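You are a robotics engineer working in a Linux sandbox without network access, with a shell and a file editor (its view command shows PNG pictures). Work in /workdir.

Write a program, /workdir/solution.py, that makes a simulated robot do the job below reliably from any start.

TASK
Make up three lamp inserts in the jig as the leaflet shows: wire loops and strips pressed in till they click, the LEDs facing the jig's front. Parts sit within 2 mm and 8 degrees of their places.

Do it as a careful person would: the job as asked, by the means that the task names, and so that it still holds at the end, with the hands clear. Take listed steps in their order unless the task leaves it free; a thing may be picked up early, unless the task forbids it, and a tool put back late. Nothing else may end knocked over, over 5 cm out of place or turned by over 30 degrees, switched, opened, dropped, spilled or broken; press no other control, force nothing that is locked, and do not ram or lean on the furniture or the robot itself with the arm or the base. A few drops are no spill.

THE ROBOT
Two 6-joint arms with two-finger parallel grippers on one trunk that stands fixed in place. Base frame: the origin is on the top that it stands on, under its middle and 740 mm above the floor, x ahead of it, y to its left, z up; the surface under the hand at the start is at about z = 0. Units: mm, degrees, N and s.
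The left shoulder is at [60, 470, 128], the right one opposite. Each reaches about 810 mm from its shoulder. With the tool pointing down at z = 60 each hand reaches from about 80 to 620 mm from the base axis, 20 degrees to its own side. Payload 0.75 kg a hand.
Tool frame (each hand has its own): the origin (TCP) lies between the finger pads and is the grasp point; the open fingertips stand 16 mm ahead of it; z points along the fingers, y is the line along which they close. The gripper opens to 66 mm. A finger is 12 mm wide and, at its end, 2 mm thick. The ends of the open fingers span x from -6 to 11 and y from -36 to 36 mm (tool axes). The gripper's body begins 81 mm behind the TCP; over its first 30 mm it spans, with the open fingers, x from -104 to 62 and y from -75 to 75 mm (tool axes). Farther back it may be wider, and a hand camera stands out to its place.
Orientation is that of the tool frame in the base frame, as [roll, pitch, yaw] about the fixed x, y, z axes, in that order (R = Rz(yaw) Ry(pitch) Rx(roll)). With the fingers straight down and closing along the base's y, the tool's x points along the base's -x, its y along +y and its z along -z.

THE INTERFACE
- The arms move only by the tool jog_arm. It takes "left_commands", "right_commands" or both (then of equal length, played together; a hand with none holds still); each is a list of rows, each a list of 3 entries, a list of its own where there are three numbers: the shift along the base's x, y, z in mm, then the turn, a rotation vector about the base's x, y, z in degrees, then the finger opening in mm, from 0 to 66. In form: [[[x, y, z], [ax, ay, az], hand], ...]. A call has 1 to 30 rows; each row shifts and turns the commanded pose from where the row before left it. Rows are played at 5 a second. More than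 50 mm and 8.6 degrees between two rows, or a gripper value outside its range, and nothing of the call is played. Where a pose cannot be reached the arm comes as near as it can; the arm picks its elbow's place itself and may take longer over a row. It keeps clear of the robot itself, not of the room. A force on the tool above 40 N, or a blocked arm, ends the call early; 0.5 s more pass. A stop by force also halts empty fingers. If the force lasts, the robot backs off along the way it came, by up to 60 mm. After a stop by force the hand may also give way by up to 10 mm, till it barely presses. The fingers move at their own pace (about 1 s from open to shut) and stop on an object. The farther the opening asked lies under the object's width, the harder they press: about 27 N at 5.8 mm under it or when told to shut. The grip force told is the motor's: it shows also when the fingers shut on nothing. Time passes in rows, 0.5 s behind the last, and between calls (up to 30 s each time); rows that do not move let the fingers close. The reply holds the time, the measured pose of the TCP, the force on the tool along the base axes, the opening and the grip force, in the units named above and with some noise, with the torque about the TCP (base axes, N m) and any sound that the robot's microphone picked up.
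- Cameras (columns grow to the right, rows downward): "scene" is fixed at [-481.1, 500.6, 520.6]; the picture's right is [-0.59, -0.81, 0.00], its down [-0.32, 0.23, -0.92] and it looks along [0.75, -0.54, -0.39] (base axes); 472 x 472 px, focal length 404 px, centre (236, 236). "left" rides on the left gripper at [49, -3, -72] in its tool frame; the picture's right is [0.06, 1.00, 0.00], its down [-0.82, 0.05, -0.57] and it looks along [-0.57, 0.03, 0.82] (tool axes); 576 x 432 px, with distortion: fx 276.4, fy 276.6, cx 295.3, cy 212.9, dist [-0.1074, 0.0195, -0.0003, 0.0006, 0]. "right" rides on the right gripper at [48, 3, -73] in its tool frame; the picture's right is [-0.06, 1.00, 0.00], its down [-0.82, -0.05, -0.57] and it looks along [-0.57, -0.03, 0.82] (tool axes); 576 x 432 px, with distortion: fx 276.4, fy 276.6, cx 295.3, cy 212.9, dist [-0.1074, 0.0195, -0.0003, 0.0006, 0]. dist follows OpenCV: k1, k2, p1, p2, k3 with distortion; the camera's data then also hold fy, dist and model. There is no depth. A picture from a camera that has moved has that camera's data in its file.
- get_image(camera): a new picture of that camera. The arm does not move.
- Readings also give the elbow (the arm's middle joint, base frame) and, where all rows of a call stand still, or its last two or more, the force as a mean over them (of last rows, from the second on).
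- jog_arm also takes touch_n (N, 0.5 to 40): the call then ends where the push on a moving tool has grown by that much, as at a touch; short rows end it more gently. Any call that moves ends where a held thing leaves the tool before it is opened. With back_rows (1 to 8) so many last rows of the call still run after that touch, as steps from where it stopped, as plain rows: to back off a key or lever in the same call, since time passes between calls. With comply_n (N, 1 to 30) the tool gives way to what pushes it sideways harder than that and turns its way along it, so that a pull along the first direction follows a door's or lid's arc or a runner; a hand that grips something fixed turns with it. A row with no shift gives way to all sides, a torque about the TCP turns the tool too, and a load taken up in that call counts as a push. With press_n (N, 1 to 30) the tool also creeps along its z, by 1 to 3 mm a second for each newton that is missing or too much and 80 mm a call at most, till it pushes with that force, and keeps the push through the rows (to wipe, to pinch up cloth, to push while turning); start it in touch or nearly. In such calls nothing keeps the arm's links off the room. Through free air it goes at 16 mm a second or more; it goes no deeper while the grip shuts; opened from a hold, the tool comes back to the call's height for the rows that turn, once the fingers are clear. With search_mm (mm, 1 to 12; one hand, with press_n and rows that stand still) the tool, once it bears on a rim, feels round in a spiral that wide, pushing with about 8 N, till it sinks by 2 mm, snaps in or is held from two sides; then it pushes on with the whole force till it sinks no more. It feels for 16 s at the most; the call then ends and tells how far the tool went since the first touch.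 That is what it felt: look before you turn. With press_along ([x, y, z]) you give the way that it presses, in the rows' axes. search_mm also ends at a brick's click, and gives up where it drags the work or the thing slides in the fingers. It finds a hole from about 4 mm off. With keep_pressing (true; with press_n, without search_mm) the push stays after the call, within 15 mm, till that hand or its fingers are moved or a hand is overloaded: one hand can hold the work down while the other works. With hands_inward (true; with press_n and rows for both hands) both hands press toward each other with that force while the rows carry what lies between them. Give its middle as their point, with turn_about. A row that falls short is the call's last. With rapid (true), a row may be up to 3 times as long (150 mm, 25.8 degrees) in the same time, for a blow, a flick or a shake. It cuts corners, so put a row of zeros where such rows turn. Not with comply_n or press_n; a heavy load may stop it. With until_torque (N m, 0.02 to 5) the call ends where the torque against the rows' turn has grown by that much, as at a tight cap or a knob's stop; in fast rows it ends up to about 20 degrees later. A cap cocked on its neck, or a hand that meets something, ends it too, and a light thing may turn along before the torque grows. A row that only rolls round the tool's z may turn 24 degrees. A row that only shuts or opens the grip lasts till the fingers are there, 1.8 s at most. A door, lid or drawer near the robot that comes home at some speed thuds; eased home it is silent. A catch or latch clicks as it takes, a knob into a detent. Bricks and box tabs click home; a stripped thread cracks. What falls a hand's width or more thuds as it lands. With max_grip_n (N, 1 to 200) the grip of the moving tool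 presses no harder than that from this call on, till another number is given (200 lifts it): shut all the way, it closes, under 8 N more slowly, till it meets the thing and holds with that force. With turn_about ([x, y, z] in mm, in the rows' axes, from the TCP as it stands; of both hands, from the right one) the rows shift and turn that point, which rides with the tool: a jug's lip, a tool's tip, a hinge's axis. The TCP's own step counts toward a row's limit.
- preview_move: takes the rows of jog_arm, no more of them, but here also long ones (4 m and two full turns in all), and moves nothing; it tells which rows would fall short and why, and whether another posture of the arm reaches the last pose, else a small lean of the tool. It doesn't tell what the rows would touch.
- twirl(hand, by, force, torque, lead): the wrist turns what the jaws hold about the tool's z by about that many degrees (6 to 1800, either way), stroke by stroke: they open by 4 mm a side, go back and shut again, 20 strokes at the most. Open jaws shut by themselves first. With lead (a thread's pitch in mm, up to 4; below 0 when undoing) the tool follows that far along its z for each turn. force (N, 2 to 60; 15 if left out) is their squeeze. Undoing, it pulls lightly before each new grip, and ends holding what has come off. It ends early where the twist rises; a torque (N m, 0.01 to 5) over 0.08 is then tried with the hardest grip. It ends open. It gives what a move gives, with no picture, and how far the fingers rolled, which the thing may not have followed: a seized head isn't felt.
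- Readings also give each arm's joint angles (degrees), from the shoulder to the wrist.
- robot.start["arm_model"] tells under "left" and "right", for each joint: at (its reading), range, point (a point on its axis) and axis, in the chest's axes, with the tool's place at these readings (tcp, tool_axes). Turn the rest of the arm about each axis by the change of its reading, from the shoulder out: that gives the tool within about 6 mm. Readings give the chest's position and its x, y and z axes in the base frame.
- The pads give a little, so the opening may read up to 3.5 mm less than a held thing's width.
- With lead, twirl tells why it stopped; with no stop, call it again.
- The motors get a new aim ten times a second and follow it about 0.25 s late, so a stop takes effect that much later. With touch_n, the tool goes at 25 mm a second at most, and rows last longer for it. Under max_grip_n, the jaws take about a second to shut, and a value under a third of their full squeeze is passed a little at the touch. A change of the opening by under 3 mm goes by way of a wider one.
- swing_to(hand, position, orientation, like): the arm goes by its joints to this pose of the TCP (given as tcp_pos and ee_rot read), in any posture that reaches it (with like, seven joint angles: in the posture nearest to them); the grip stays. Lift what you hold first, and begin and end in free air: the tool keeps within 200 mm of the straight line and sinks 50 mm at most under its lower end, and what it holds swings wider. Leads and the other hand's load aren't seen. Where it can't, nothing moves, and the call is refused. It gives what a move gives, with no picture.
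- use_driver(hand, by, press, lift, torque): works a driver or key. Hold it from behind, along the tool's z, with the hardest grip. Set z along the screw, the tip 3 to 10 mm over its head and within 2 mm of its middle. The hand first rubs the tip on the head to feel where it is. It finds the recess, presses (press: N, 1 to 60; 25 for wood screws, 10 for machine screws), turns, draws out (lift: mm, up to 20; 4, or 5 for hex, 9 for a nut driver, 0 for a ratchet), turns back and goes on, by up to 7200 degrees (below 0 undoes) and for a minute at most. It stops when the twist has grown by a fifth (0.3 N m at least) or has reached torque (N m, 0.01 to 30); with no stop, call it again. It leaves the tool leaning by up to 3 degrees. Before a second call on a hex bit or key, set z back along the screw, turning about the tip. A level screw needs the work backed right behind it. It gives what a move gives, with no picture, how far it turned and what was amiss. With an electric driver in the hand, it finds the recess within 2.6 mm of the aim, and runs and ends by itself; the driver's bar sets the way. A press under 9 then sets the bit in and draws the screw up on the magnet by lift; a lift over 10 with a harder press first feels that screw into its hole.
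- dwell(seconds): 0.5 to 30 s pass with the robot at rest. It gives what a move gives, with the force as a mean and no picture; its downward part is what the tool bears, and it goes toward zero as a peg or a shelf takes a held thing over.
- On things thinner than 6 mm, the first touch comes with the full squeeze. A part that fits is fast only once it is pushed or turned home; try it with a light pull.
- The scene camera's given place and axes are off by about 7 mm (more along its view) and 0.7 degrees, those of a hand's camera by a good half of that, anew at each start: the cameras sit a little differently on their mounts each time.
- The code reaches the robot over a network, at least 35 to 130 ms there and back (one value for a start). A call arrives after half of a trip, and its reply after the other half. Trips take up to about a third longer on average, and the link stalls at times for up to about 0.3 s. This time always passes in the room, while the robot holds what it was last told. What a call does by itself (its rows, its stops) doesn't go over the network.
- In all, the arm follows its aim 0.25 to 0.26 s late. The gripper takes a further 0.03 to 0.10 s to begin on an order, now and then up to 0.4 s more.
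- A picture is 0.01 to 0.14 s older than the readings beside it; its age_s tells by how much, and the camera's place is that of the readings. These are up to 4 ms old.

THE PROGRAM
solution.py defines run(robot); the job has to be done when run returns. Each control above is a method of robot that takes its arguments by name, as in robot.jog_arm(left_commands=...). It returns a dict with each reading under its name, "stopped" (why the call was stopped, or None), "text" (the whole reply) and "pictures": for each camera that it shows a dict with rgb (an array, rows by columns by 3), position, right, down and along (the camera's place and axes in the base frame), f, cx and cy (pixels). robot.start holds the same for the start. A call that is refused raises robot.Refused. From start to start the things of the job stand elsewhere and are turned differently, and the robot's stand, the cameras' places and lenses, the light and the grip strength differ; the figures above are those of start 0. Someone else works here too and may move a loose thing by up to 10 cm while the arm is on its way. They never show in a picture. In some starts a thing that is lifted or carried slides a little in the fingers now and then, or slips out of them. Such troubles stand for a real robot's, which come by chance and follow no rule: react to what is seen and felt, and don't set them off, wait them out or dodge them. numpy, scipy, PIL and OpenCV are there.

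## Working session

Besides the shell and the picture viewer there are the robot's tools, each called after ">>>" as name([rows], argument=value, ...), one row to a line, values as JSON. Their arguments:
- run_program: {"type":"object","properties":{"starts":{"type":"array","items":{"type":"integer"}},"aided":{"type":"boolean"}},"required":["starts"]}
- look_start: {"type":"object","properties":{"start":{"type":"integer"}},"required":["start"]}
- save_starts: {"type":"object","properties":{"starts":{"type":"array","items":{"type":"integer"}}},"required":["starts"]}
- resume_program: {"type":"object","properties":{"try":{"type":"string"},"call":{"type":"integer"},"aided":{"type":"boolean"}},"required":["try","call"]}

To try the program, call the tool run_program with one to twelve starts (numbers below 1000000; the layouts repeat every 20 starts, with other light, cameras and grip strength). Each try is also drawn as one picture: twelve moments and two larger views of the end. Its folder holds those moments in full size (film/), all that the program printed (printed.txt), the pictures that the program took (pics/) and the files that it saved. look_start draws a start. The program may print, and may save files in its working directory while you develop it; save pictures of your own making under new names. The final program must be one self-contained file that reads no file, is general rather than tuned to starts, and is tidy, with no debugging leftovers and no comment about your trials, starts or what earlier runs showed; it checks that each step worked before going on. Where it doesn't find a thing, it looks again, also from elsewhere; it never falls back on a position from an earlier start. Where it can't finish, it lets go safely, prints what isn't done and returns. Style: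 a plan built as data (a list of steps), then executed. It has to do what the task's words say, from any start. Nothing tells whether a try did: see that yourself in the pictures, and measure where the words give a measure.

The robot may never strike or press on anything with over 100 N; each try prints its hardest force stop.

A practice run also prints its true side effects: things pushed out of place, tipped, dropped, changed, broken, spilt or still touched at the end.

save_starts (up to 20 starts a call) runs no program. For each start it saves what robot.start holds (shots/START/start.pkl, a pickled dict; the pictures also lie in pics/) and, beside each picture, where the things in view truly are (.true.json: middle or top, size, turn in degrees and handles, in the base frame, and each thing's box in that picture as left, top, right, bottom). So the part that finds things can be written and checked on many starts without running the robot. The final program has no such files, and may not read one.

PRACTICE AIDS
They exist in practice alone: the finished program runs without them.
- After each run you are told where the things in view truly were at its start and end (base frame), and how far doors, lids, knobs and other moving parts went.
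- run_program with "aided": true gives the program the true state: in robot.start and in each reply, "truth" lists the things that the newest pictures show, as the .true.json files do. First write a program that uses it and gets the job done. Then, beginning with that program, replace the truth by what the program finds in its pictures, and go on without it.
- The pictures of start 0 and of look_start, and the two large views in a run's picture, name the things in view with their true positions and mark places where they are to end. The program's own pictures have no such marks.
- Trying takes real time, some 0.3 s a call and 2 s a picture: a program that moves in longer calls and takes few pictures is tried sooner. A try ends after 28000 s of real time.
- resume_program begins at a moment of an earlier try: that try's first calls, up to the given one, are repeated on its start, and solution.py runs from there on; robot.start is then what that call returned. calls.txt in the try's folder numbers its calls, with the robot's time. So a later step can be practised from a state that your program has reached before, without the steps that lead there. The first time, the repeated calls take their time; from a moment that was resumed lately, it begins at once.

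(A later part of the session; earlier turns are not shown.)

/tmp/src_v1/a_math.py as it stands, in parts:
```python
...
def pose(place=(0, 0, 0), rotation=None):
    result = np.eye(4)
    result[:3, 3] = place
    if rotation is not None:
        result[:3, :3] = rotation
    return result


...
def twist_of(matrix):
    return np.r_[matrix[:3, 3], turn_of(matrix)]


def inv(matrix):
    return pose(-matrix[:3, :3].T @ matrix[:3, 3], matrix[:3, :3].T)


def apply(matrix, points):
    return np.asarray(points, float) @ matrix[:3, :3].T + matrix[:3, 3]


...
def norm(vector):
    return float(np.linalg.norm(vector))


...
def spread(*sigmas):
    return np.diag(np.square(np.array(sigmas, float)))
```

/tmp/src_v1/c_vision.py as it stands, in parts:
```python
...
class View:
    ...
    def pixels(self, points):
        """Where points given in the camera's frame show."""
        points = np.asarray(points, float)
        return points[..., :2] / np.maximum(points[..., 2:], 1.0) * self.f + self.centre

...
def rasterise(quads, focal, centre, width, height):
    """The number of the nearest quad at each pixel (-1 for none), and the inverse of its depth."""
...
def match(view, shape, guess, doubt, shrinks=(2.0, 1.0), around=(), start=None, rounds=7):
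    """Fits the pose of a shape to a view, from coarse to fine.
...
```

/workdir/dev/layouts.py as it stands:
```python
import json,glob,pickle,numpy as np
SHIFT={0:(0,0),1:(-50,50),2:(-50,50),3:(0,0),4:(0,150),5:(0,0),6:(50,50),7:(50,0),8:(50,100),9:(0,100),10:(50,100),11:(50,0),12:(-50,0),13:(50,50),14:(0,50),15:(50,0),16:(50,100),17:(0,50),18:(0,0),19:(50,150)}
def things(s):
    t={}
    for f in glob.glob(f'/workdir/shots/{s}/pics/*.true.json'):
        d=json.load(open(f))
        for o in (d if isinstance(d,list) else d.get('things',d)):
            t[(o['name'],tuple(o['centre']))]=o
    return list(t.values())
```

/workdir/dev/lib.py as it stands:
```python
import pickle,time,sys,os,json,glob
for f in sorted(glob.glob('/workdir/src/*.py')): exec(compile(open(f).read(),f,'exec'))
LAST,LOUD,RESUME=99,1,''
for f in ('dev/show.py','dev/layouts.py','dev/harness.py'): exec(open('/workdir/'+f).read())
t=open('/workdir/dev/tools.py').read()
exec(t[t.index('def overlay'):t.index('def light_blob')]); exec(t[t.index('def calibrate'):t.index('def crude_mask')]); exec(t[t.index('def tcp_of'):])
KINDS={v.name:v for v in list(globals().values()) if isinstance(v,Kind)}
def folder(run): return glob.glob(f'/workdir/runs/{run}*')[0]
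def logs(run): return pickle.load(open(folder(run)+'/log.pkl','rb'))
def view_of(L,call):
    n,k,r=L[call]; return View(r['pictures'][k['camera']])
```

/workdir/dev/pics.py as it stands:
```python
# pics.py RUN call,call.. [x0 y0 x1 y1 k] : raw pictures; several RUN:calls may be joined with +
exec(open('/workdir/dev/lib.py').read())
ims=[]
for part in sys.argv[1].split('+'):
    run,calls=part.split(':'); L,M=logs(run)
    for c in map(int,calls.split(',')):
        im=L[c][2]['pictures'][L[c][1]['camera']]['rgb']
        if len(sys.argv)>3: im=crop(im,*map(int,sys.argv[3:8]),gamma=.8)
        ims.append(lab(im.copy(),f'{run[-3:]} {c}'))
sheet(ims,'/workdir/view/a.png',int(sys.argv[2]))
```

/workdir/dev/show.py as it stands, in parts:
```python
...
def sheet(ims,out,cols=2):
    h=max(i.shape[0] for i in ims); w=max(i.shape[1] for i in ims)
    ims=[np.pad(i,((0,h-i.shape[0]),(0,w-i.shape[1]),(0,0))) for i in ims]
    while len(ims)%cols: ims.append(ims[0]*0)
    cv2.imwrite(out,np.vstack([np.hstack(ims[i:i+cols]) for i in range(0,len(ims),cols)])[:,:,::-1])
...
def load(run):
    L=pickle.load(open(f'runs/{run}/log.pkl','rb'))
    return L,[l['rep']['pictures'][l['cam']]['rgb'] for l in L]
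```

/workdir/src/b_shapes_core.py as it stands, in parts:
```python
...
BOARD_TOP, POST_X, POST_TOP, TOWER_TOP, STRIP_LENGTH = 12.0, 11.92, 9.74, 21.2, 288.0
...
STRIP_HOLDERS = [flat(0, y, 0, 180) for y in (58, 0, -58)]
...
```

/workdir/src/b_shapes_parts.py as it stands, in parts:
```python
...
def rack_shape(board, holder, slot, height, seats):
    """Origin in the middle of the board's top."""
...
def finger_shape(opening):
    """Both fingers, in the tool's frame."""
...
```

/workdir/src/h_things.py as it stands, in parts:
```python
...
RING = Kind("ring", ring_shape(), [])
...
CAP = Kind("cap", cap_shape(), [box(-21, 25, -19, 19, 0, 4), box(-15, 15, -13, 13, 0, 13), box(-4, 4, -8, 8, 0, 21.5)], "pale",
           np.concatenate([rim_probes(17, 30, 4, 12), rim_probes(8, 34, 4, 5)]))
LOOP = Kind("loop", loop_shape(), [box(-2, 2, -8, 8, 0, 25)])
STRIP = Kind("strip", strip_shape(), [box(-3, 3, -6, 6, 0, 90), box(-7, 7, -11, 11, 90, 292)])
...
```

View /workdir/start0/pics/000_scene.png

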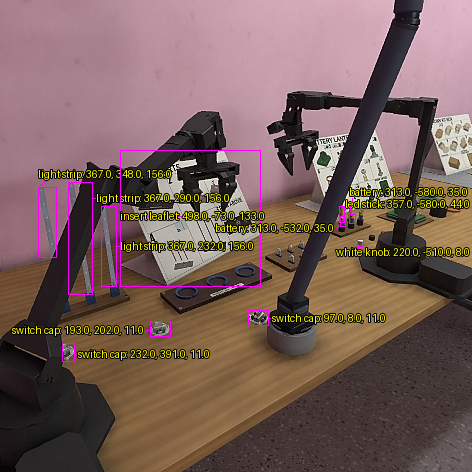

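View /workdir/runs/019_start0/film.png

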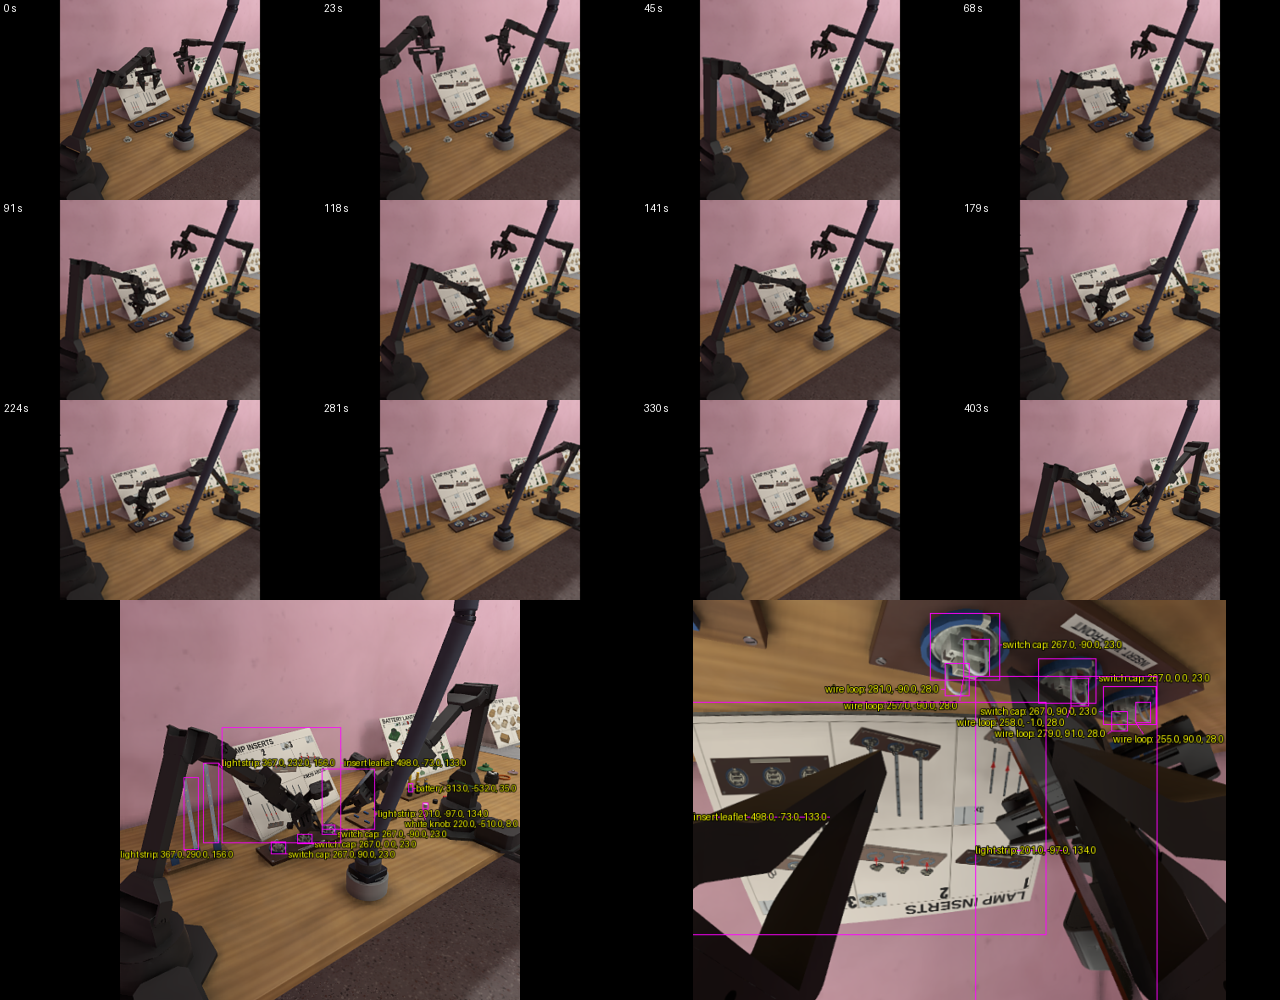

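```bash
cd /workdir; python3 - <<'E'
import json,glob
for f in glob.glob('shots/0/pics/*.true.json'):
    d=json.load(open(f))
    for o in (d if isinstance(d,list) else d.get('things',d)):
        if o['name'] in('light strip','switch cap','wire loop') : print(f[-20:],o)
E
cat runs/019_start0/printed.txt | tail -5; ls runs/016_start0/pics | head -40
```

```text
/000_scene.true.json {'name': 'switch cap', 'centre': [193.0, 202.0, 11.0], 'size': [46.0, 42.0, 21.0], 'yaw': -19.0, 'tilt': 0, 'foot_top_z': [0.0, 21.0], 'box': [150, 321, 170, 336]}
/000_scene.true.json {'name': 'switch cap', 'centre': [97.0, 8.0, 11.0], 'size': [46.0, 42.0, 21.0], 'yaw': 22.0, 'tilt': 0, 'foot_top_z': [0.0, 21.0], 'box': [248, 310, 268, 325]}
/000_scene.true.json {'name': 'switch cap', 'centre': [232.0, 391.0, 11.0], 'size': [46.0, 42.0, 21.0], 'yaw': -173.0, 'tilt': 0, 'foot_top_z': [0.0, 21.0], 'box': [62, 343, 74, 361]}
/000_scene.true.json {'name': 'wire loop', 'centre': [239.0, -229.0, 24.0], 'size': [2.0, 16.0, 25.0], 'yaw': -90.0, 'tilt': 3, 'foot_top_z': [12.0, 37.0]}
/000_scene.true.json {'name': 'light strip', 'centre': [367.0, 348.0, 156.0], 'size': [2.0, 10.0, 288.0], 'yaw': 180.0, 'tilt': 1, 'foot_top_z': [12.0, 300.0], 'box': [38, 187, 56, 257]}
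/000_scene.true.json {'name': 'wire loop', 'centre': [291.0, -229.0, 24.0], 'size': [2.0, 16.0, 25.0], 'yaw': -90.0, 'tilt': 3, 'foot_top_z': [12.0, 37.0]}
/000_scene.true.json {'name': 'light strip', 'centre': [367.0, 290.0, 156.0], 'size': [2.0, 10.0, 288.0], 'yaw': 180.0, 'tilt': 1, 'foot_top_z': [12.0, 300.0], 'box': [68, 182, 92, 294]}
/000_scene.true.json {'name': 'wire loop', 'centre': [291.0, -274.0, 24.0], 'size': [2.0, 16.0, 25.0], 'yaw': -90.0, 'tilt': 3, 'foot_top_z': [12.0, 37.0]}
/000_scene.true.json {'name': 'wire loop', 'centre': [291.0, -321.0, 24.0], 'size': [2.0, 16.0, 25.0], 'yaw': -90.0, 'tilt': 3, 'foot_top_z': [12.0, 37.0]}
/000_scene.true.json {'name': 'light strip', 'centre': [367.0, 232.0, 156.0], 'size': [2.0, 10.0, 288.0], 'yaw': 180.0, 'tilt': 1, 'foot_top_z': [12.0, 300.0], 'box': [101, 206, 116, 286]}
/000_right.true.json {'name': 'switch cap', 'centre': [193.0, 202.0, 11.0], 'size': [46.0, 42.0, 21.0], 'yaw': -19.0, 'tilt': 0, 'foot_top_z': [0.0, 21.0]}
/000_right.true.json {'name': 'switch cap', 'centre': [97.0, 8.0, 11.0], 'size': [46.0, 42.0, 21.0], 'yaw': 22.0, 'tilt': 0, 'foot_top_z': [0.0, 21.0]}
/000_right.true.json {'name': 'switch cap', 'centre': [232.0, 391.0, 11.0], 'size': [46.0, 42.0, 21.0], 'yaw': -173.0, 'tilt': 0, 'foot_top_z': [0.0, 21.0]}
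/000_right.true.json {'name': 'wire loop', 'centre': [239.0, -229.0, 24.0], 'size': [2.0, 16.0, 25.0], 'yaw': -90.0, 'tilt': 3, 'foot_top_z': [12.0, 37.0]}
/000_right.true.json {'name': 'light strip', 'centre': [367.0, 348.0, 156.0], 'size': [2.0, 10.0, 288.0], 'yaw': 180.0, 'tilt': 1, 'foot_top_z': [12.0, 300.0]}
/000_right.true.json {'name': 'wire loop', 'centre': [291.0, -229.0, 24.0], 'size': [2.0, 16.0, 25.0], 'yaw': -90.0, 'tilt': 3, 'foot_top_z': [12.0, 37.0], 'box': [481, -20, 503, 2]}
/000_right.true.json {'name': 'light strip', 'centre': [367.0, 290.0, 156.0], 'size': [2.0, 10.0, 288.0], 'yaw': 180.0, 'tilt': 1, 'foot_top_z': [12.0, 300.0]}
/000_right.true.json {'name': 'wire loop', 'centre': [291.0, -274.0, 24.0], 'size': [2.0, 16.0, 25.0], 'yaw': -90.0, 'tilt': 3, 'foot_top_z': [12.0, 37.0], 'box': [429, -25, 446, 2]}
/000_right.true.json {'name': 'wire loop', 'centre': [291.0, -321.0, 24.0], 'size': [2.0, 16.0, 25.0], 'yaw': -90.0, 'tilt': 3, 'foot_top_z': [12.0, 37.0], 'box': [378, -22, 385, 2]}
/000_right.true.json {'name': 'light strip', 'centre': [367.0, 232.0, 156.0], 'size': [2.0, 10.0, 288.0], 'yaw': 180.0, 'tilt': 1, 'foot_top_z': [12.0, 300.0]}
s/000_left.true.json {'name': 'switch cap', 'centre': [193.0, 202.0, 11.0], 'size': [46.0, 42.0, 21.0], 'yaw': -19.0, 'tilt': 0, 'foot_top_z': [0.0, 21.0], 'box': [489, -20, 541, 21]}
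s/000_left.true.json {'name': 'switch cap', 'centre': [97.0, 8.0, 11.0], 'size': [46.0, 42.0, 21.0], 'yaw': 22.0, 'tilt': 0, 'foot_top_z': [0.0, 21.0]}
s/000_left.true.json {'name': 'switch cap', 'centre': [232.0, 391.0, 11.0], 'size': [46.0, 42.0, 21.0], 'yaw': -173.0, 'tilt': 0, 'foot_top_z': [0.0, 21.0]}
s/000_left.true.json {'name': 'wire loop', 'centre': [239.0, -229.0, 24.0], 'size': [2.0, 16.0, 25.0], 'yaw': -90.0, 'tilt': 3, 'foot_top_z': [12.0, 37.0], 'box': [-2, 14, 26, 40]}
s/000_left.true.json {'name': 'light strip', 'centre': [367.0, 348.0, 156.0], 'size': [2.0, 10.0, 288.0], 'yaw': 180.0, 'tilt': 1, 'foot_top_z': [12.0, 300.0], 'box': [574, 183, 602, 203]}
s/000_left.true.json {'name': 'wire loop', 'centre': [291.0, -229.0, 24.0], 'size': [2.0, 16.0, 25.0], 'yaw': -90.0, 'tilt': 3, 'foot_top_z': [12.0, 37.0], 'box': [27, 80, 48, 101]}
s/000_left.true.json {'name': 'light strip', 'centre': [367.0, 290.0, 156.0], 'size': [2.0, 10.0, 288.0], 'yaw': 180.0, 'tilt': 1, 'foot_top_z': [12.0, 300.0], 'box': [534, 181, 574, 207]}
s/000_left.true.json {'name': 'wire loop', 'centre': [291.0, -274.0, 24.0], 'size': [2.0, 16.0, 25.0], 'yaw': -90.0, 'tilt': 3, 'foot_top_z': [12.0, 37.0], 'box': [-7, 80, 7, 102]}
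s/000_left.true.json {'name': 'wire loop', 'centre': [291.0, -321.0, 24.0], 'size': [2.0, 16.0, 25.0], 'yaw': -90.0, 'tilt': 3, 'foot_top_z': [12.0, 37.0]}
s/000_left.true.json {'name': 'light strip', 'centre': [367.0, 232.0, 156.0], 'size': [2.0, 10.0, 288.0], 'yaw': 180.0, 'tilt': 1, 'foot_top_z': [12.0, 300.0], 'box': [489, 179, 513, 193]}
  File "solution.py", line 846, in take
    raise Trouble(f"the {self.side} arm was stopped: {reply['stopped']}")
<run_path>.Trouble: the left arm was stopped: stopped in row 1 (left hand): the held thing left the tool; the commanded pose is now the measured one

calls 308 pics 61 wall 729 cpu 32
022_right.json
022_right.png
025_left.json
025_left.png
027_left.json
027_left.png
034_left.json
034_left.png
036_left.json
036_left.png
```

```bash
cd /workdir; cat dev/tools.py | sed -n '/def overlay/,/def light_blob/p'; cat dev/show.py; python3 - <<'E'
exec(open('/workdir/dev/lib.py').read())
for run in ('016','019_start0','019_start19'):
    L,M=logs(run)
    print(run,[(m[0],m[1],round(m[4],2),round(norm(m[3][:3,3]))) for m in M if 'strip' in m[1]])
    if run=='016': print([c for c in L if L[c][0]=='get_image'])
E
```

```text
def overlay(view,bodies,k=3,side=True,size=None):
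    w=Window(view,apply(bodies[0][1],bodies[0][0].corners))
    if w.empty: return np.zeros((20,20,3),np.uint8)
    if size: k=size/max(w.width,w.height)
    im=cv2.resize((np.clip(w.image,0,1)**1.6*255).astype(np.uint8),None,fx=k,fy=k,interpolation=cv2.INTER_CUBIC)
    quads=np.concatenate([apply(a,s.quads) for s,a in bodies]); patch=np.concatenate([[-1]]+[s.patch+1000*i for i,(s,a) in enumerate(bodies)])
    q,_=rasterise(quads,w.f*k,w.centre*k+(k-1)/2,im.shape[1],im.shape[0]); q=patch[q+1]
    e=np.zeros(q.shape,bool); e[1:]|=q[1:]!=q[:-1]; e[:,1:]|=q[:,1:]!=q[:,:-1]
    o=im.copy(); o[e]=(o[e]*.35+np.array([255,0,0])*.65).astype(np.uint8)
    return np.hstack([im,o]) if side else o
def lab(im,t):
    im=np.ascontiguousarray(im); cv2.putText(im,str(t),(3,14),0,.5,(255,255,0),1); return im
def light_blob(view,near,r=90):
import pickle,sys,cv2,numpy as np
def sheet(ims,out,cols=2):
    h=max(i.shape[0] for i in ims); w=max(i.shape[1] for i in ims)
    ims=[np.pad(i,((0,h-i.shape[0]),(0,w-i.shape[1]),(0,0))) for i in ims]
    while len(ims)%cols: ims.append(ims[0]*0)
    cv2.imwrite(out,np.vstack([np.hstack(ims[i:i+cols]) for i in range(0,len(ims),cols)])[:,:,::-1])
def crop(im,x0,y0,x1,y1,k=3,rot=False,gamma=1):
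    c=im[max(0,y0):y1,max(0,x0):x1]
    if gamma!=1: c=(255*(c/255.)**gamma).astype(np.uint8)
    c=cv2.resize(c,None,fx=k,fy=k,interpolation=cv2.INTER_CUBIC)
    return np.ascontiguousarray(c[::-1,::-1] if rot else c)
def load(run):
    L=pickle.load(open(f'runs/{run}/log.pkl','rb'))
    return L,[l['rep']['pictures'][l['cam']]['rgb'] for l in L]
016 [(18, 'strip rack', 0.6, 201), (20, 'strip rack', 0.59, 243), (25, 'strip rack', 0.65, 194), (27, 'strip rack', 0.7, 165)]
[18, 20, 25, 27]
019_start0 [(273, 'strip rack', 0.69, 195), (273, 'strip', 0.73, 146), (275, 'strip rack', 0.78, 180), (275, 'strip', 0.81, 129), (285, 'strip', 0.86, 117), (286, 'strip', 0.49, 147), (289, 'strip', 0.85, 119), (290, 'strip', 0.45, 160)]
019_start19 [(215, 'strip rack', 0.75, 187), (215, 'strip', 0.85, 138), (217, 'strip rack', 0.89, 175), (217, 'strip', 0.88, 123), (224, 'strip', 0.69, 110), (225, 'strip', 0.03, 155), (229, 'strip', 0.69, 111), (230, 'strip', 0.07, 159)]
```

```bash
cd /workdir; python3 dev/pics.py 016:25,27,34,36+019_start0:273,275 2
```

```text
Traceback (most recent call last):
  File "/workdir/dev/pics.py", line 7, in <module>
    im=L[c][2]['pictures'][L[c][1]['camera']]['rgb']
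       ~^^^
KeyError: 34
```

View /workdir/view/a.png

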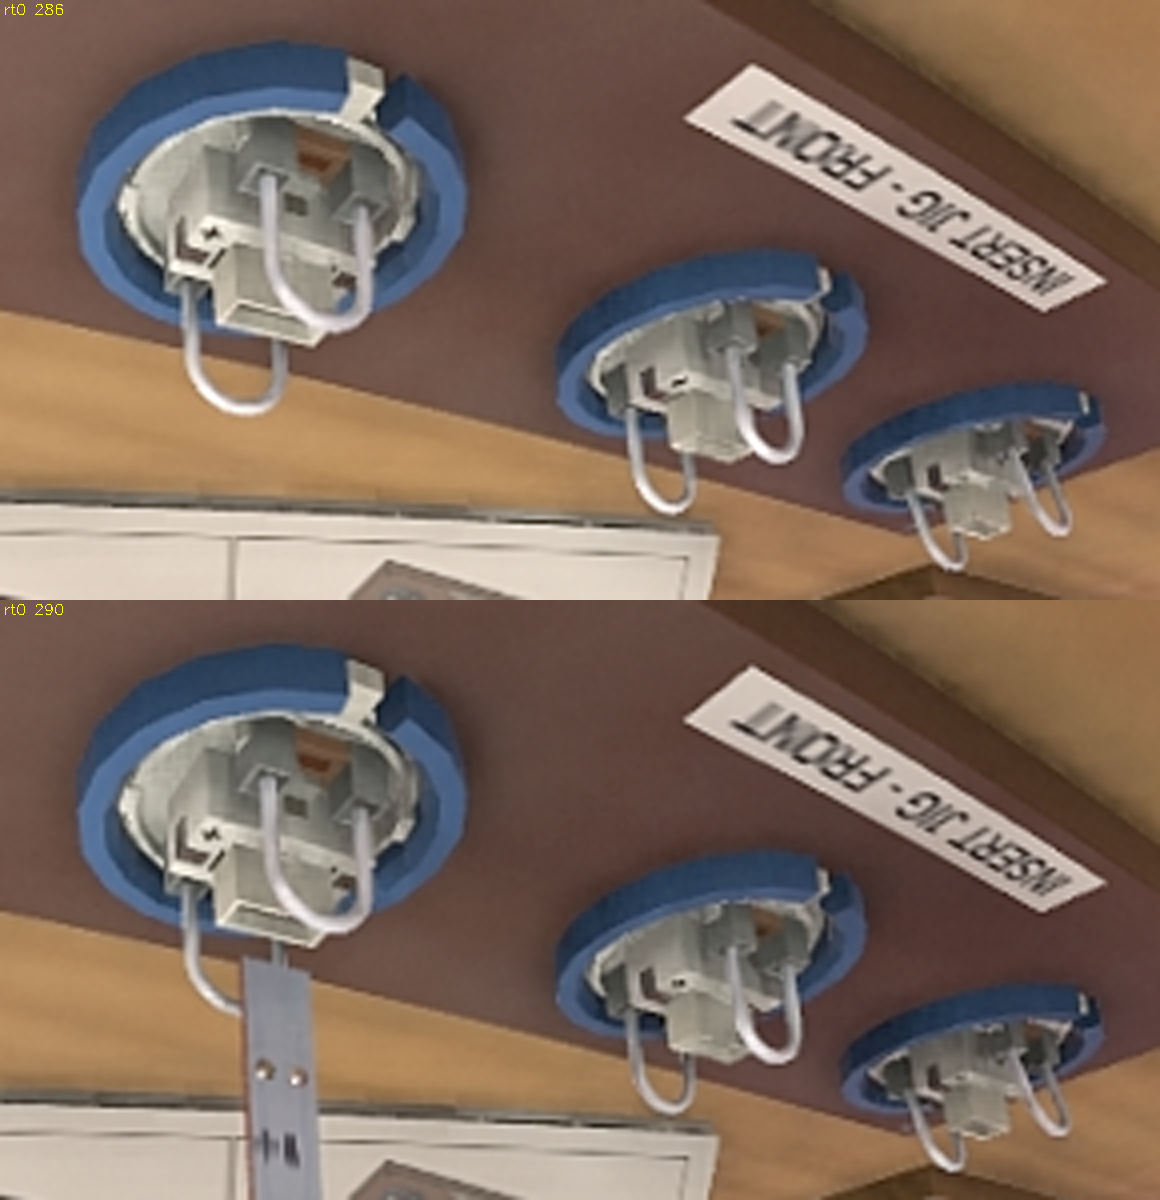

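```bash
cd /workdir; python3 dev/pics.py 016:25,27+019_start0:273,275+019_start19:215,217 2
```

```text
(no output)
```

View /workdir/view/a.png

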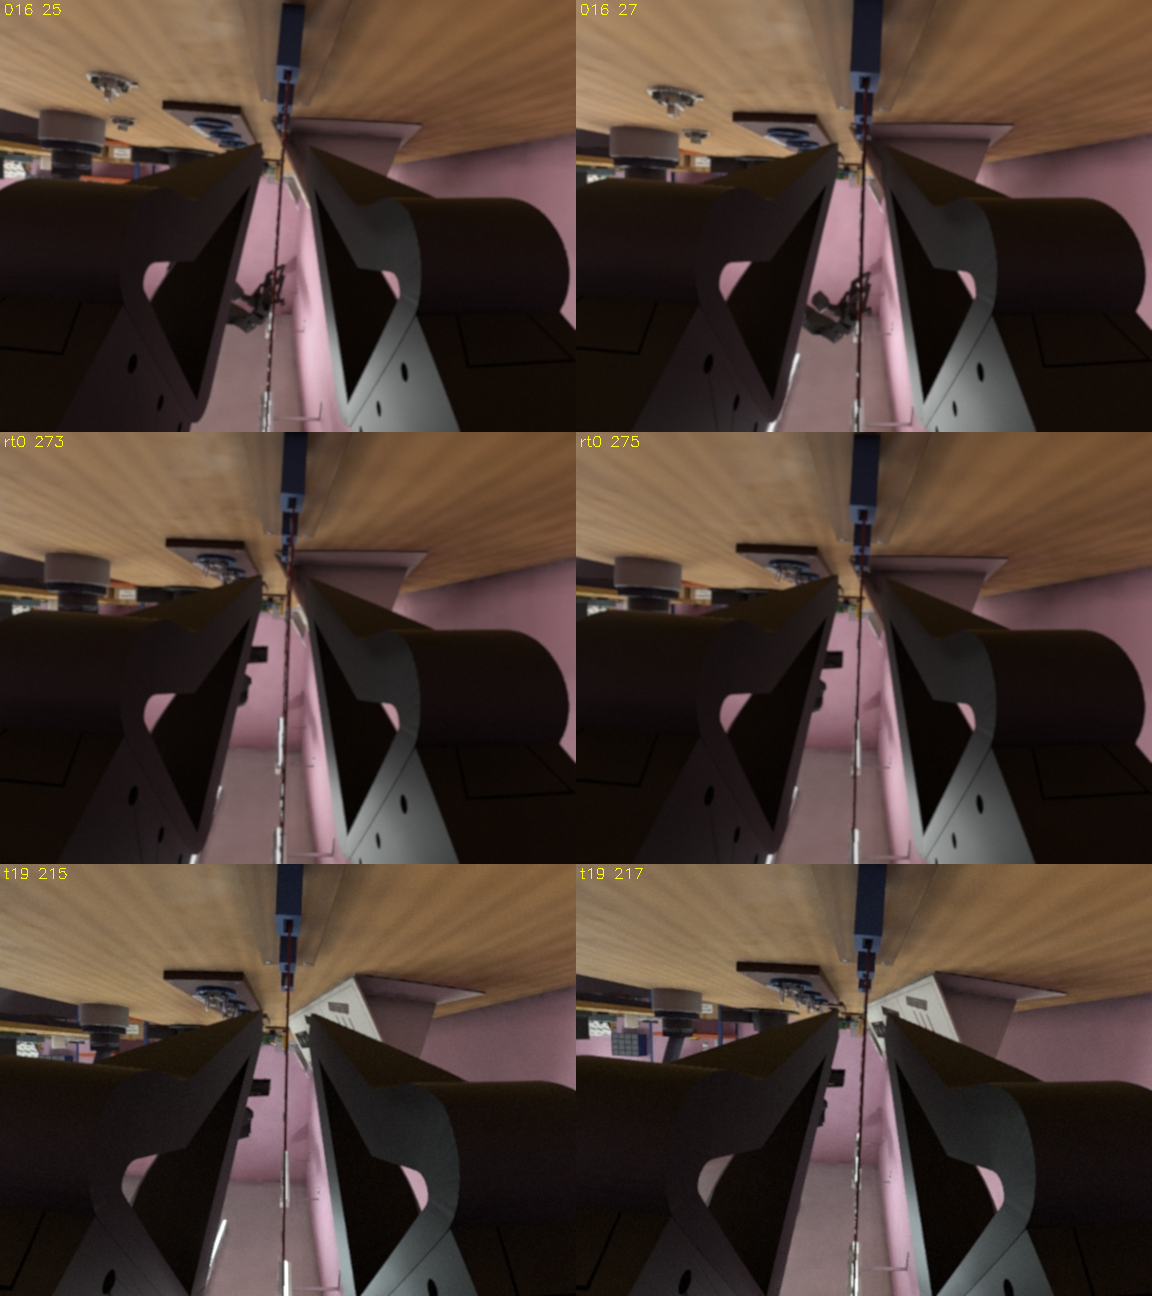

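```bash
cd /workdir; cat > /tmp/f1.py <<'E'
exec(open('/workdir/dev/lib.py').read())
data=[]
for run,calls in (('016',(18,20,25,27)),('019_start0',(273,275)),('019_start19',(215,217))):
    L,M=logs(run)
    for m in M:
        if m[0] in calls and m[1]=='strip rack':
            v=view_of(L,m[0]); cam=m[7] if len(m)>7 else None
            if cam is not None:
                f=rasterise(apply(inv(cam),finger_shape(m[8]).quads),v.f,v.centre,*v.size)[0]>=0
                v.usable=v.usable&(cv2.dilate(f.astype(np.uint8),np.ones((3,3),np.uint8))==0)
            data.append((run,m[0],v,m[3]))
def score(p,show=False):
    sh=rack_shape((p[5],p[6]),(p[0],p[1]),(p[3],p[4]),p[2],STRIP_HOLDERS); tot=0
    for run,c,v,at in data:
        r=match(v,sh,at,spread(3,8,3,1,1,1),(2,1),[(STRIP.shape,at@s) for s in STRIP_HOLDERS],rounds=10)
        tot+=r.score
        if show: print(run,c,round(r.score,3),twist_of(inv(at)@r.at),norm(at[:3,3]))
    return tot/len(data)
for p in ([4.6,9.85,29.7,1.6,6.45,24,85],[5,10,30,1.6,6.45,24,85],[4.8,9.85,29.7,1.6,6.45,24,85],[4.6,9,30,1.6,6.45,24,85]):
    print(p,score(p,True))
E
OMP_NUM_THREADS=1 python3 /tmp/f1.py
```

```text
016 18 0.651 [ 0.79 -0.3  -1.06 -0.42 -1.36 -0.19] 200.50016518983773
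016 20 0.651 [ 0.6  -0.44 -1.18 -0.56 -0.95 -0.23] 242.77950452473476
016 25 0.682 [-0.33 -2.21 -2.14 -0.09  0.11 -0.27] 194.44055817815223
016 27 0.664 [-0.18 -3.09 -2.29 -0.22  0.16 -0.1 ] 165.41075320927723
019_start0 273 0.699 [-0.16 -0.05 -0.24  0.18  0.02 -0.15] 194.86497653012552
019_start0 275 0.708 [ 0.01 -0.1   0.01 -0.04  0.13  0.02] 179.8646376360295
019_start19 215 0.757 [-0.08  0.04 -0.04  0.04  0.02 -0.08] 186.58800920976654
019_start19 217 0.733 [-0.02 -0.15 -0.1   0.05  0.08  0.01] 174.582071722858
[4.6, 9.85, 29.7, 1.6, 6.45, 24, 85] 0.6931395977735519
016 18 0.641 [ 1.02 -0.27 -1.39 -0.25 -1.59 -0.11] 200.50016518983773
016 20 0.65 [ 0.7  -0.45 -1.31 -0.51 -1.09 -0.22] 242.77950452473476
016 25 0.671 [ -0.41 -12.06  -4.91  -1.11   0.13  -0.25] 194.44055817815223
016 27 0.652 [ -0.23 -11.14  -4.32  -1.14   0.26  -0.08] 165.41075320927723
019_start0 273 0.676 [-0.13 -9.93 -3.23 -0.92  0.09 -0.15] 194.86497653012552
019_start0 275 0.7 [-0.06 -8.73 -2.34 -0.92  0.17  0.06] 179.8646376360295
019_start19 215 0.738 [-0.22 -9.27 -3.03 -1.1   0.18 -0.04] 186.58800920976654
019_start19 217 0.702 [ 0.   -8.61 -2.06 -0.75  0.14  0.04] 174.582071722858
[5, 10, 30, 1.6, 6.45, 24, 85] 0.6787800118327141
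016 18 0.651 [ 0.79 -0.27 -0.99 -0.36 -1.4  -0.16] 200.50016518983773
016 20 0.65 [ 0.61 -0.42 -1.17 -0.52 -0.9  -0.22] 242.77950452473476
016 25 0.676 [-0.36 -6.82 -3.21 -0.65  0.09 -0.26] 194.44055817815223
016 27 0.658 [-0.18 -6.82 -3.03 -0.69  0.17 -0.08] 165.41075320927723
019_start0 273 0.677 [-0.13 -4.81 -1.47 -0.43  0.   -0.15] 194.86497653012552
019_start0 275 0.693 [-0.01 -4.14 -0.94 -0.47  0.13  0.05] 179.8646376360295
019_start19 215 0.739 [-0.09 -4.39 -1.31 -0.52 -0.01 -0.05] 186.58800920976654
019_start19 217 0.706 [ 0.01 -4.27 -0.87 -0.38  0.06  0.03] 174.582071722858
[4.8, 9.85, 29.7, 1.6, 6.45, 24, 85] 0.6810781434178352
016 18 0.61 [ 0.6  -0.24 -0.59 -0.51 -1.79 -0.23] 200.50016518983773
016 20 0.609 [ 0.82 -0.41 -1.72 -0.25 -1.01 -0.11] 242.77950452473476
016 25 0.645 [-0.32 -1.36 -2.   -0.34  0.13 -0.26] 194.44055817815223
016 27 0.622 [-0.17 -2.31 -2.14 -0.5   0.16 -0.09] 165.41075320927723
019_start0 273 0.655 [-0.17  0.76 -0.2   0.09  0.06 -0.15] 194.86497653012552
019_start0 275 0.666 [ 0.01  0.79 -0.04 -0.12  0.14  0.03] 179.8646376360295
019_start19 215 0.724 [-0.08  1.14  0.1  -0.06  0.05 -0.08] 186.58800920976654
019_start19 217 0.697 [-0.01  0.73 -0.15 -0.06  0.09  0.01] 174.582071722858
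[4.6, 9, 30, 1.6, 6.45, 24, 85] 0.6533802375197411
```

```bash
cd /workdir; for r in 019_start0 019_start19; do awk '/== 4/,/== 10/' runs/$r/notes.txt | grep -E "==|press|heard [sp]|eased|seated|chosen" | cut -c1-150 | awk '{ if ($0 ~ /==/) n=0; n++; if (n<14 || $0 ~ /eased|seated|heard/) print }'; done | head -150
```

```text
[95] == 4 fit_loop (2, -1) wall 240
[95] chosen loop 0.06 right [ 230.48 -321.2    11.98] 20 1.90 [ 0.    2.04 33.68]
[109] press 0 [-1.17 -0.32 -9.82  0.12  0.86 -0.33] False [0.2, 0.0, 2.7]
[110] press 3 [-0.97  0.16 -9.54  0.19  0.75 -0.31] False [-1.3, -2.1, 1.7]
[111] press 3 [ 6.36 -1.14 -7.09  0.11 -0.28 -0.4 ] False [3.5, 2.3, 2.4]
[112] press 3 [ 0.51  3.45 -4.03  1.18  1.42 -0.51] False [-3.9, -0.3, 2.5]
[113] press 3 [ 1.25  3.06 -1.45  1.33  1.45 -0.38] False [1.3, 2.5, 2.6]
[114] press 3 [ 1.77  4.58 -0.16  1.72  1.37 -0.47] False [1.1, 2.5, 5.3]
[115] press 6 [ 1.75  4.53 -0.15  1.69  1.39 -0.46] False [2.7, 5.1, 5.2]
[116] press 9 [ 2.07  4.47 -0.02  1.86  1.72 -0.66] False [0.3, 2.1, 7.9]
[117] press 12 [ 2.23  4.61  0.03  1.93  2.   -0.84] False [1.2, 7.3, 9.8]
[118] press 15 [ 2.45  5.51  0.19  2.39  2.62 -1.3 ] False [-0.5, 1.2, 12.5]
[119] press 18 [ 2.77  5.66  0.43  2.75  3.4  -1.85] False [1.6, 6.9, 13.6]
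[135] heard snap None
[136] heard pop None
[136] eased [-0.31  0.71 -0.15  0.89  1.71  0.07] [2.9, 5.2, -0.5]
[139] seated [ 0.87  0.15 -0.24 -0.45  1.5   0.18]
[139] == 5 fit_loop (2, 1) wall 350
[139] chosen loop 0.02 right [ 228.87 -276.99   12.03] 15 1.90 [ 0.    0.62 33.8 ]
[153] press 0 [  0.02  -0.76 -10.5   -0.14   0.11  -0.17] False [-0.8, -1.7, 2.4]
[154] press 0 [-0.4  -0.13 -9.76  0.07  0.25 -0.25] False [-1.2, -3.4, 0.7]
[155] press 3 [-0.63 -0.75 -9.82 -0.09  0.31 -0.24] False [0.8, 0.2, 1.6]
[156] press 3 [ 2.84  2.72 -5.62  0.87 -0.46 -0.7 ] False [-3.5, -7.9, 0.0]
[157] press 3 [-3.13  1.47 -2.76  0.64  1.09 -0.87] False [0.1, 3.3, 2.1]
[158] press 6 [-4.16  0.75 -2.82  0.42  1.22 -0.97] False [-2.8, -5.0, 3.7]
[159] press 9 [-4.13  0.87 -2.55  0.55  1.4  -1.12] False [-3.0, -6.6, 6.9]
[160] press 12 [-4.44  1.11 -2.44  0.73  1.81 -1.6 ] False [-1.9, -2.8, 11.6]
[161] press 15 [-4.3   1.05 -2.28  0.8   2.   -1.73] False [0.9, 4.7, 14.1]
[162] press 15 [-4.06  1.47 -1.63  1.2   2.49 -2.12] False [-3.2, -4.5, 15.2]
[163] press 15 [-4.16  3.12  0.08  1.82  2.66 -2.33] False [-2.9, -6.2, 14.3]
[181] heard snap None
[182] heard pop None
[182] eased [-0.09 -0.86 -0.9   1.51  1.21 -0.04] [-0.8, -3.9, -1.7]
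[185] seated [-0.8   0.33 -0.19 -0.6  -1.33  2.07]
[185] == 6 fit_loop (1, -1) wall 454
[185] chosen loop 0.00 right [ 229.45 -232.28   12.06] 15 1.90 [ 0.    0.62 33.8 ]
[203] press 0 [ 0.33  1.08 -3.46  1.12 -0.2  -0.66] False [-3.0, -4.3, 0.9]
[204] press 0 [-0.13  0.34 -1.74  1.05 -0.15 -0.6 ] False [-1.0, -2.1, 3.2]
[205] heard snap None
[205] press 0 [-0.28  0.61 -0.58  1.15 -0.19 -0.59] True [-3.1, -6.0, 5.5]
[206] eased [-0.02  0.71 -0.48  1.16 -0.28 -0.56] [-0.9, -2.0, 0.7]
[209] seated [ 0.03 -0.31  0.32  0.58  0.1  -0.  ]
[209] == 7 fit_loop (1, 1) wall 509
[209] chosen loop 0.00 right [ 280.23 -323.05   12.03] 15 1.90 [ 0.    0.62 33.8 ]
[223] press 0 [-0.72  0.07 -4.61  0.21  0.09 -0.19] False [-0.9, -2.7, 1.7]
[224] heard snap None
[224] press 0 [-0.21 -0.34 -1.62  0.33  0.02 -0.36] True [-3.2, -6.6, 2.5]
[225] eased [-0.36 -0.31 -1.64  0.42  0.18 -0.51] [-1.9, -3.5, -0.5]
[228] seated [-0.08 -0.14  0.16  0.31 -0.17  0.3 ]
[228] == 8 fit_loop (0, -1) wall 554
[228] chosen loop 0.00 right [ 280.9  -278.3    12.04] 15 1.90 [ 0.    0.62 33.8 ]
[242] press 0 [-0.42  0.27 -4.38  0.45  0.07 -0.08] False [-0.4, -2.4, 1.5]
[243] heard snap None
[243] press 0 [-0.57 -0.18 -2.08  0.48  0.08 -0.07] True [-2.3, -3.3, 3.9]
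[244] eased [-0.06 -0.31 -1.8   0.58 -0.01 -0.13] [-0.7, -1.5, -0.1]
[247] seated [ 0.05 -0.1   0.11  0.23  0.13  0.22]
[247] == 9 fit_loop (0, 1) wall 597
[247] chosen loop 0.00 right [ 281.52 -233.37   12.06] 15 1.90 [ 0.    0.62 33.8 ]
[266] press 0 [ 0.97  1.07 -2.89  1.03 -0.82  0.02] False [-2.3, -3.3, -0.2]
[267] heard snap None
[267] press 0 [ 0.66  0.24 -1.33  0.92 -0.85  0.31] True [-2.6, -5.7, 4.8]
[268] eased [ 1.16  0.3  -1.46  0.96 -1.01  0.35] [-0.6, -1.0, 0.7]
[271] seated [ 0.09 -0.13  0.14  0.27  0.03 -0.6 ]
[271] == 10 fit_strip (0,) wall 649
[83] == 4 fit_loop (2, -1) wall 201
[83] chosen loop 1.49 left [290.24 -79.13  11.96] 30 1.90 [ 0.    4.84 33.08]
[97] press 0 [ 0.01 -0.84 -3.98 -0.67 -0.26 -0.06] False [-3.3, 4.0, -0.3]
[98] heard snap None
[98] press 0 [-0.41  0.01 -1.97 -0.61 -0.18 -0.01] True [-0.1, 3.3, 3.4]
[99] eased [-0.36 -0.15 -1.8  -0.68 -0.23 -0.03] [-1.1, 2.2, 1.8]
[102] seated [ 0.1  -0.25  0.51  0.58  0.06 -1.26]
[102] == 5 fit_loop (2, 1) wall 248
[102] chosen loop 2.90 left [342.22 -78.93  11.96] 35 1.90 [ 0.    6.19 32.6 ]
[119] press 0 [ 0.32 -0.21 -4.59  0.57 -0.11 -0.27] False [-1.8, 3.7, 3.1]
[120] heard snap None
[120] press 0 [-0.11  0.65 -2.89  0.69 -0.03 -0.22] True [-0.6, 1.2, 3.0]
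[121] eased [ 0.11  0.42 -2.6   0.66 -0.06 -0.21] [-0.2, 2.2, 0.3]
[124] seated [ 0.09 -0.26  0.61  0.66 -0.07 -0.63]
[124] == 6 fit_loop (1, -1) wall 298
[124] chosen loop 1.87 right [ 290.23 -123.81   12.01] 40 1.90 [ 0.    7.49 32.  ]
[141] press 0 [-0.16  0.12 -3.96  0.72  0.2  -0.11] False [-4.7, -7.1, 0.9]
[142] heard snap None
[142] press 0 [ 0.11 -0.16 -1.85  0.77  0.07 -0.06] True [-6.7, -9.8, 2.7]
[143] eased [ 0.57 -0.56 -2.15  0.67  0.05 -0.25] [-3.3, -4.2, 0.1]
[146] seated [ 0.07 -0.25  0.76  0.62  0.11 -0.64]
[146] == 7 fit_loop (1, 1) wall 356
[146] chosen loop 1.40 right [ 342.   -124.09   12.01] 35 1.90 [ 0.    6.19 32.6 ]
[159] press 0 [ 0.82  0.35 -5.3   0.28 -0.12  0.22] False [-3.9, -8.9, 1.3]
[160] press 0 [-0.44 -0.23 -2.6   0.46  0.19  0.14] False [-6.1, -13.0, 1.3]
[161] heard snap None
[161] press 0 [-0.82 -1.35 -1.85  0.23  0.21  0.42] True [-4.7, -8.1, 1.6]
[162] eased [-0.23 -1.08 -1.83  0.32  0.03  0.43] [-2.5, -5.8, -0.9]
[165] seated [-0.   -0.33  0.76  0.78  0.04 -0.26]
[165] == 8 fit_loop (0, -1) wall 401
[165] chosen loop 0.06 right [ 290.   -169.11   12.02] 20 1.90 [ 0.    2.04 33.68]
[184] press 0 [-0.03 -0.65 -6.86  0.29 -0.48 -0.33] False [0.6, 0.3, 2.3]
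[185] press 0 [-0.18 -0.7  -5.15  0.35 -0.54 -0.22] False [-2.1, -4.0, 2.1]
[186] press 0 [ 0.07  0.33 -1.64  0.74 -0.65 -0.26] False [-4.7, -8.9, 0.7]
[187] press 3 [-0.58 -0.7  -1.28  0.52 -0.49 -0.2 ] False [-1.2, -2.3, 3.2]
[188] heard snap None
[188] press 3 [-0.26  0.22 -0.29  0.77 -0.41 -0.3 ] True [-3.6, -4.5, 4.6]
[189] eased [-0.03  0.15 -0.49  0.79 -0.44 -0.33] [1.0, 0.7, 0.5]
[192] seated [ 0.1  -0.39  0.57  0.87  0.06 -0.58]
[192] == 9 fit_loop (0, 1) wall 456
[192] chosen loop 0.02 right [ 341.82 -169.26   12.03] 15 1.90 [ 0.    0.62 33.8 ]
[207] press 0 [-1.13 -1.63 -6.4  -0.19  0.28  0.06] False [-1.1, 0.2, 3.2]
[208] press 3 [-0.9  -1.82 -6.08 -0.18  0.23  0.14] False [-2.3, -3.8, 2.3]
[209] heard snap None
[209] press 3 [ 0.32  1.29 -1.    0.84 -0.06  0.14] True [-0.7, 1.6, 3.3]
[210] eased [ 0.08  0.26 -0.61  0.58  0.06  0.35] [4.6, 9.6, 0.7]
[213] seated [-0.03 -0.37  0.42  0.74 -0.11  0.16]
[213] == 10 fit_strip (0,) wall 503
```

```bash
cd /workdir; cat > /tmp/f2.py <<'E'
exec(open('/workdir/dev/lib.py').read())
ims=[]
for run,c in (('019_start0',290),('019_start0',286),('019_start19',230)):
    L,M=logs(run); v=view_of(L,c)
    cap=[m for m in M if m[0]==c and m[1]=='cap'][0]; st=[m for m in M if m[0]==c and m[1]=='strip'][0]
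    seats=[pose((s*POST_X,0,2.7)) for s in (1,-1)]
    at=cap[3]
    for it in range(2):
        r=match(v,CAP.shape,at,spread(1,1,1,1,1,1),(1,),[(LOOP.shape,at@s) for s in seats]+[(RING.shape,at),(STRIP.shape,st[3])],rounds=12); at=r.at
        for i,s in enumerate(seats):
            q=match(v,LOOP.shape,at@s,spread(.2,.2,2,1,1,1),(1,),[(CAP.shape,at),(LOOP.shape,at@seats[1-i])],rounds=12); seats[i]=inv(at)@q.at
            if it: print(run,c,round(r.score,2),round(q.score,2),twist_of(seats[i]))
    if run=='019_start0':
        s=match(v,STRIP.shape,st[3],spread(.3,2,2,3,.5,.5),(2,1),[(CAP.shape,at)]+[(LOOP.shape,at@s) for s in seats],rounds=12); print(s.score)
        zz,yy=np.meshgrid(np.arange(-5,95,.1),np.arange(-9,9,.1))
        px=v.pixels(apply(s.at,np.stack([zz*0+.5,yy,zz],-1))).astype(np.float32)
        im=(np.clip(cv2.remap(v.image,px,None,cv2.INTER_CUBIC),0,1)**1.6*255).astype(np.uint8)
        for z in range(0,95,5): cv2.line(im,(50+z*10,0),(50+z*10,12 if z%10 else 25),(255,255,0),1)
        for y in (-5,0,5): cv2.line(im,(0,90+y*10),(25,90+y*10),(255,255,0),1)
        ims.append(im)
sheet(ims,'/workdir/view/a.png',1)
E
OMP_NUM_THREADS=1 python3 /tmp/f2.py
```

```text
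019_start0 290 0.62 0.81 [11.94 -0.09  3.57 -0.01 -0.19 -1.25]
019_start0 290 0.62 0.66 [-11.97   0.09   3.91  -0.29  -0.25   0.14]
0.35510843992233276
019_start0 286 0.64 0.82 [11.96 -0.12  3.6  -0.24 -0.27 -1.1 ]
019_start0 286 0.64 0.77 [-11.96   0.07   3.97  -0.06  -0.03   0.34]
0.4282020330429077
019_start19 230 0.72 0.85 [11.94 -0.02  3.88 -0.17 -0.26  1.43]
019_start19 230 0.72 0.75 [-11.94   0.02   4.02   0.17  -0.04  -0.27]
```

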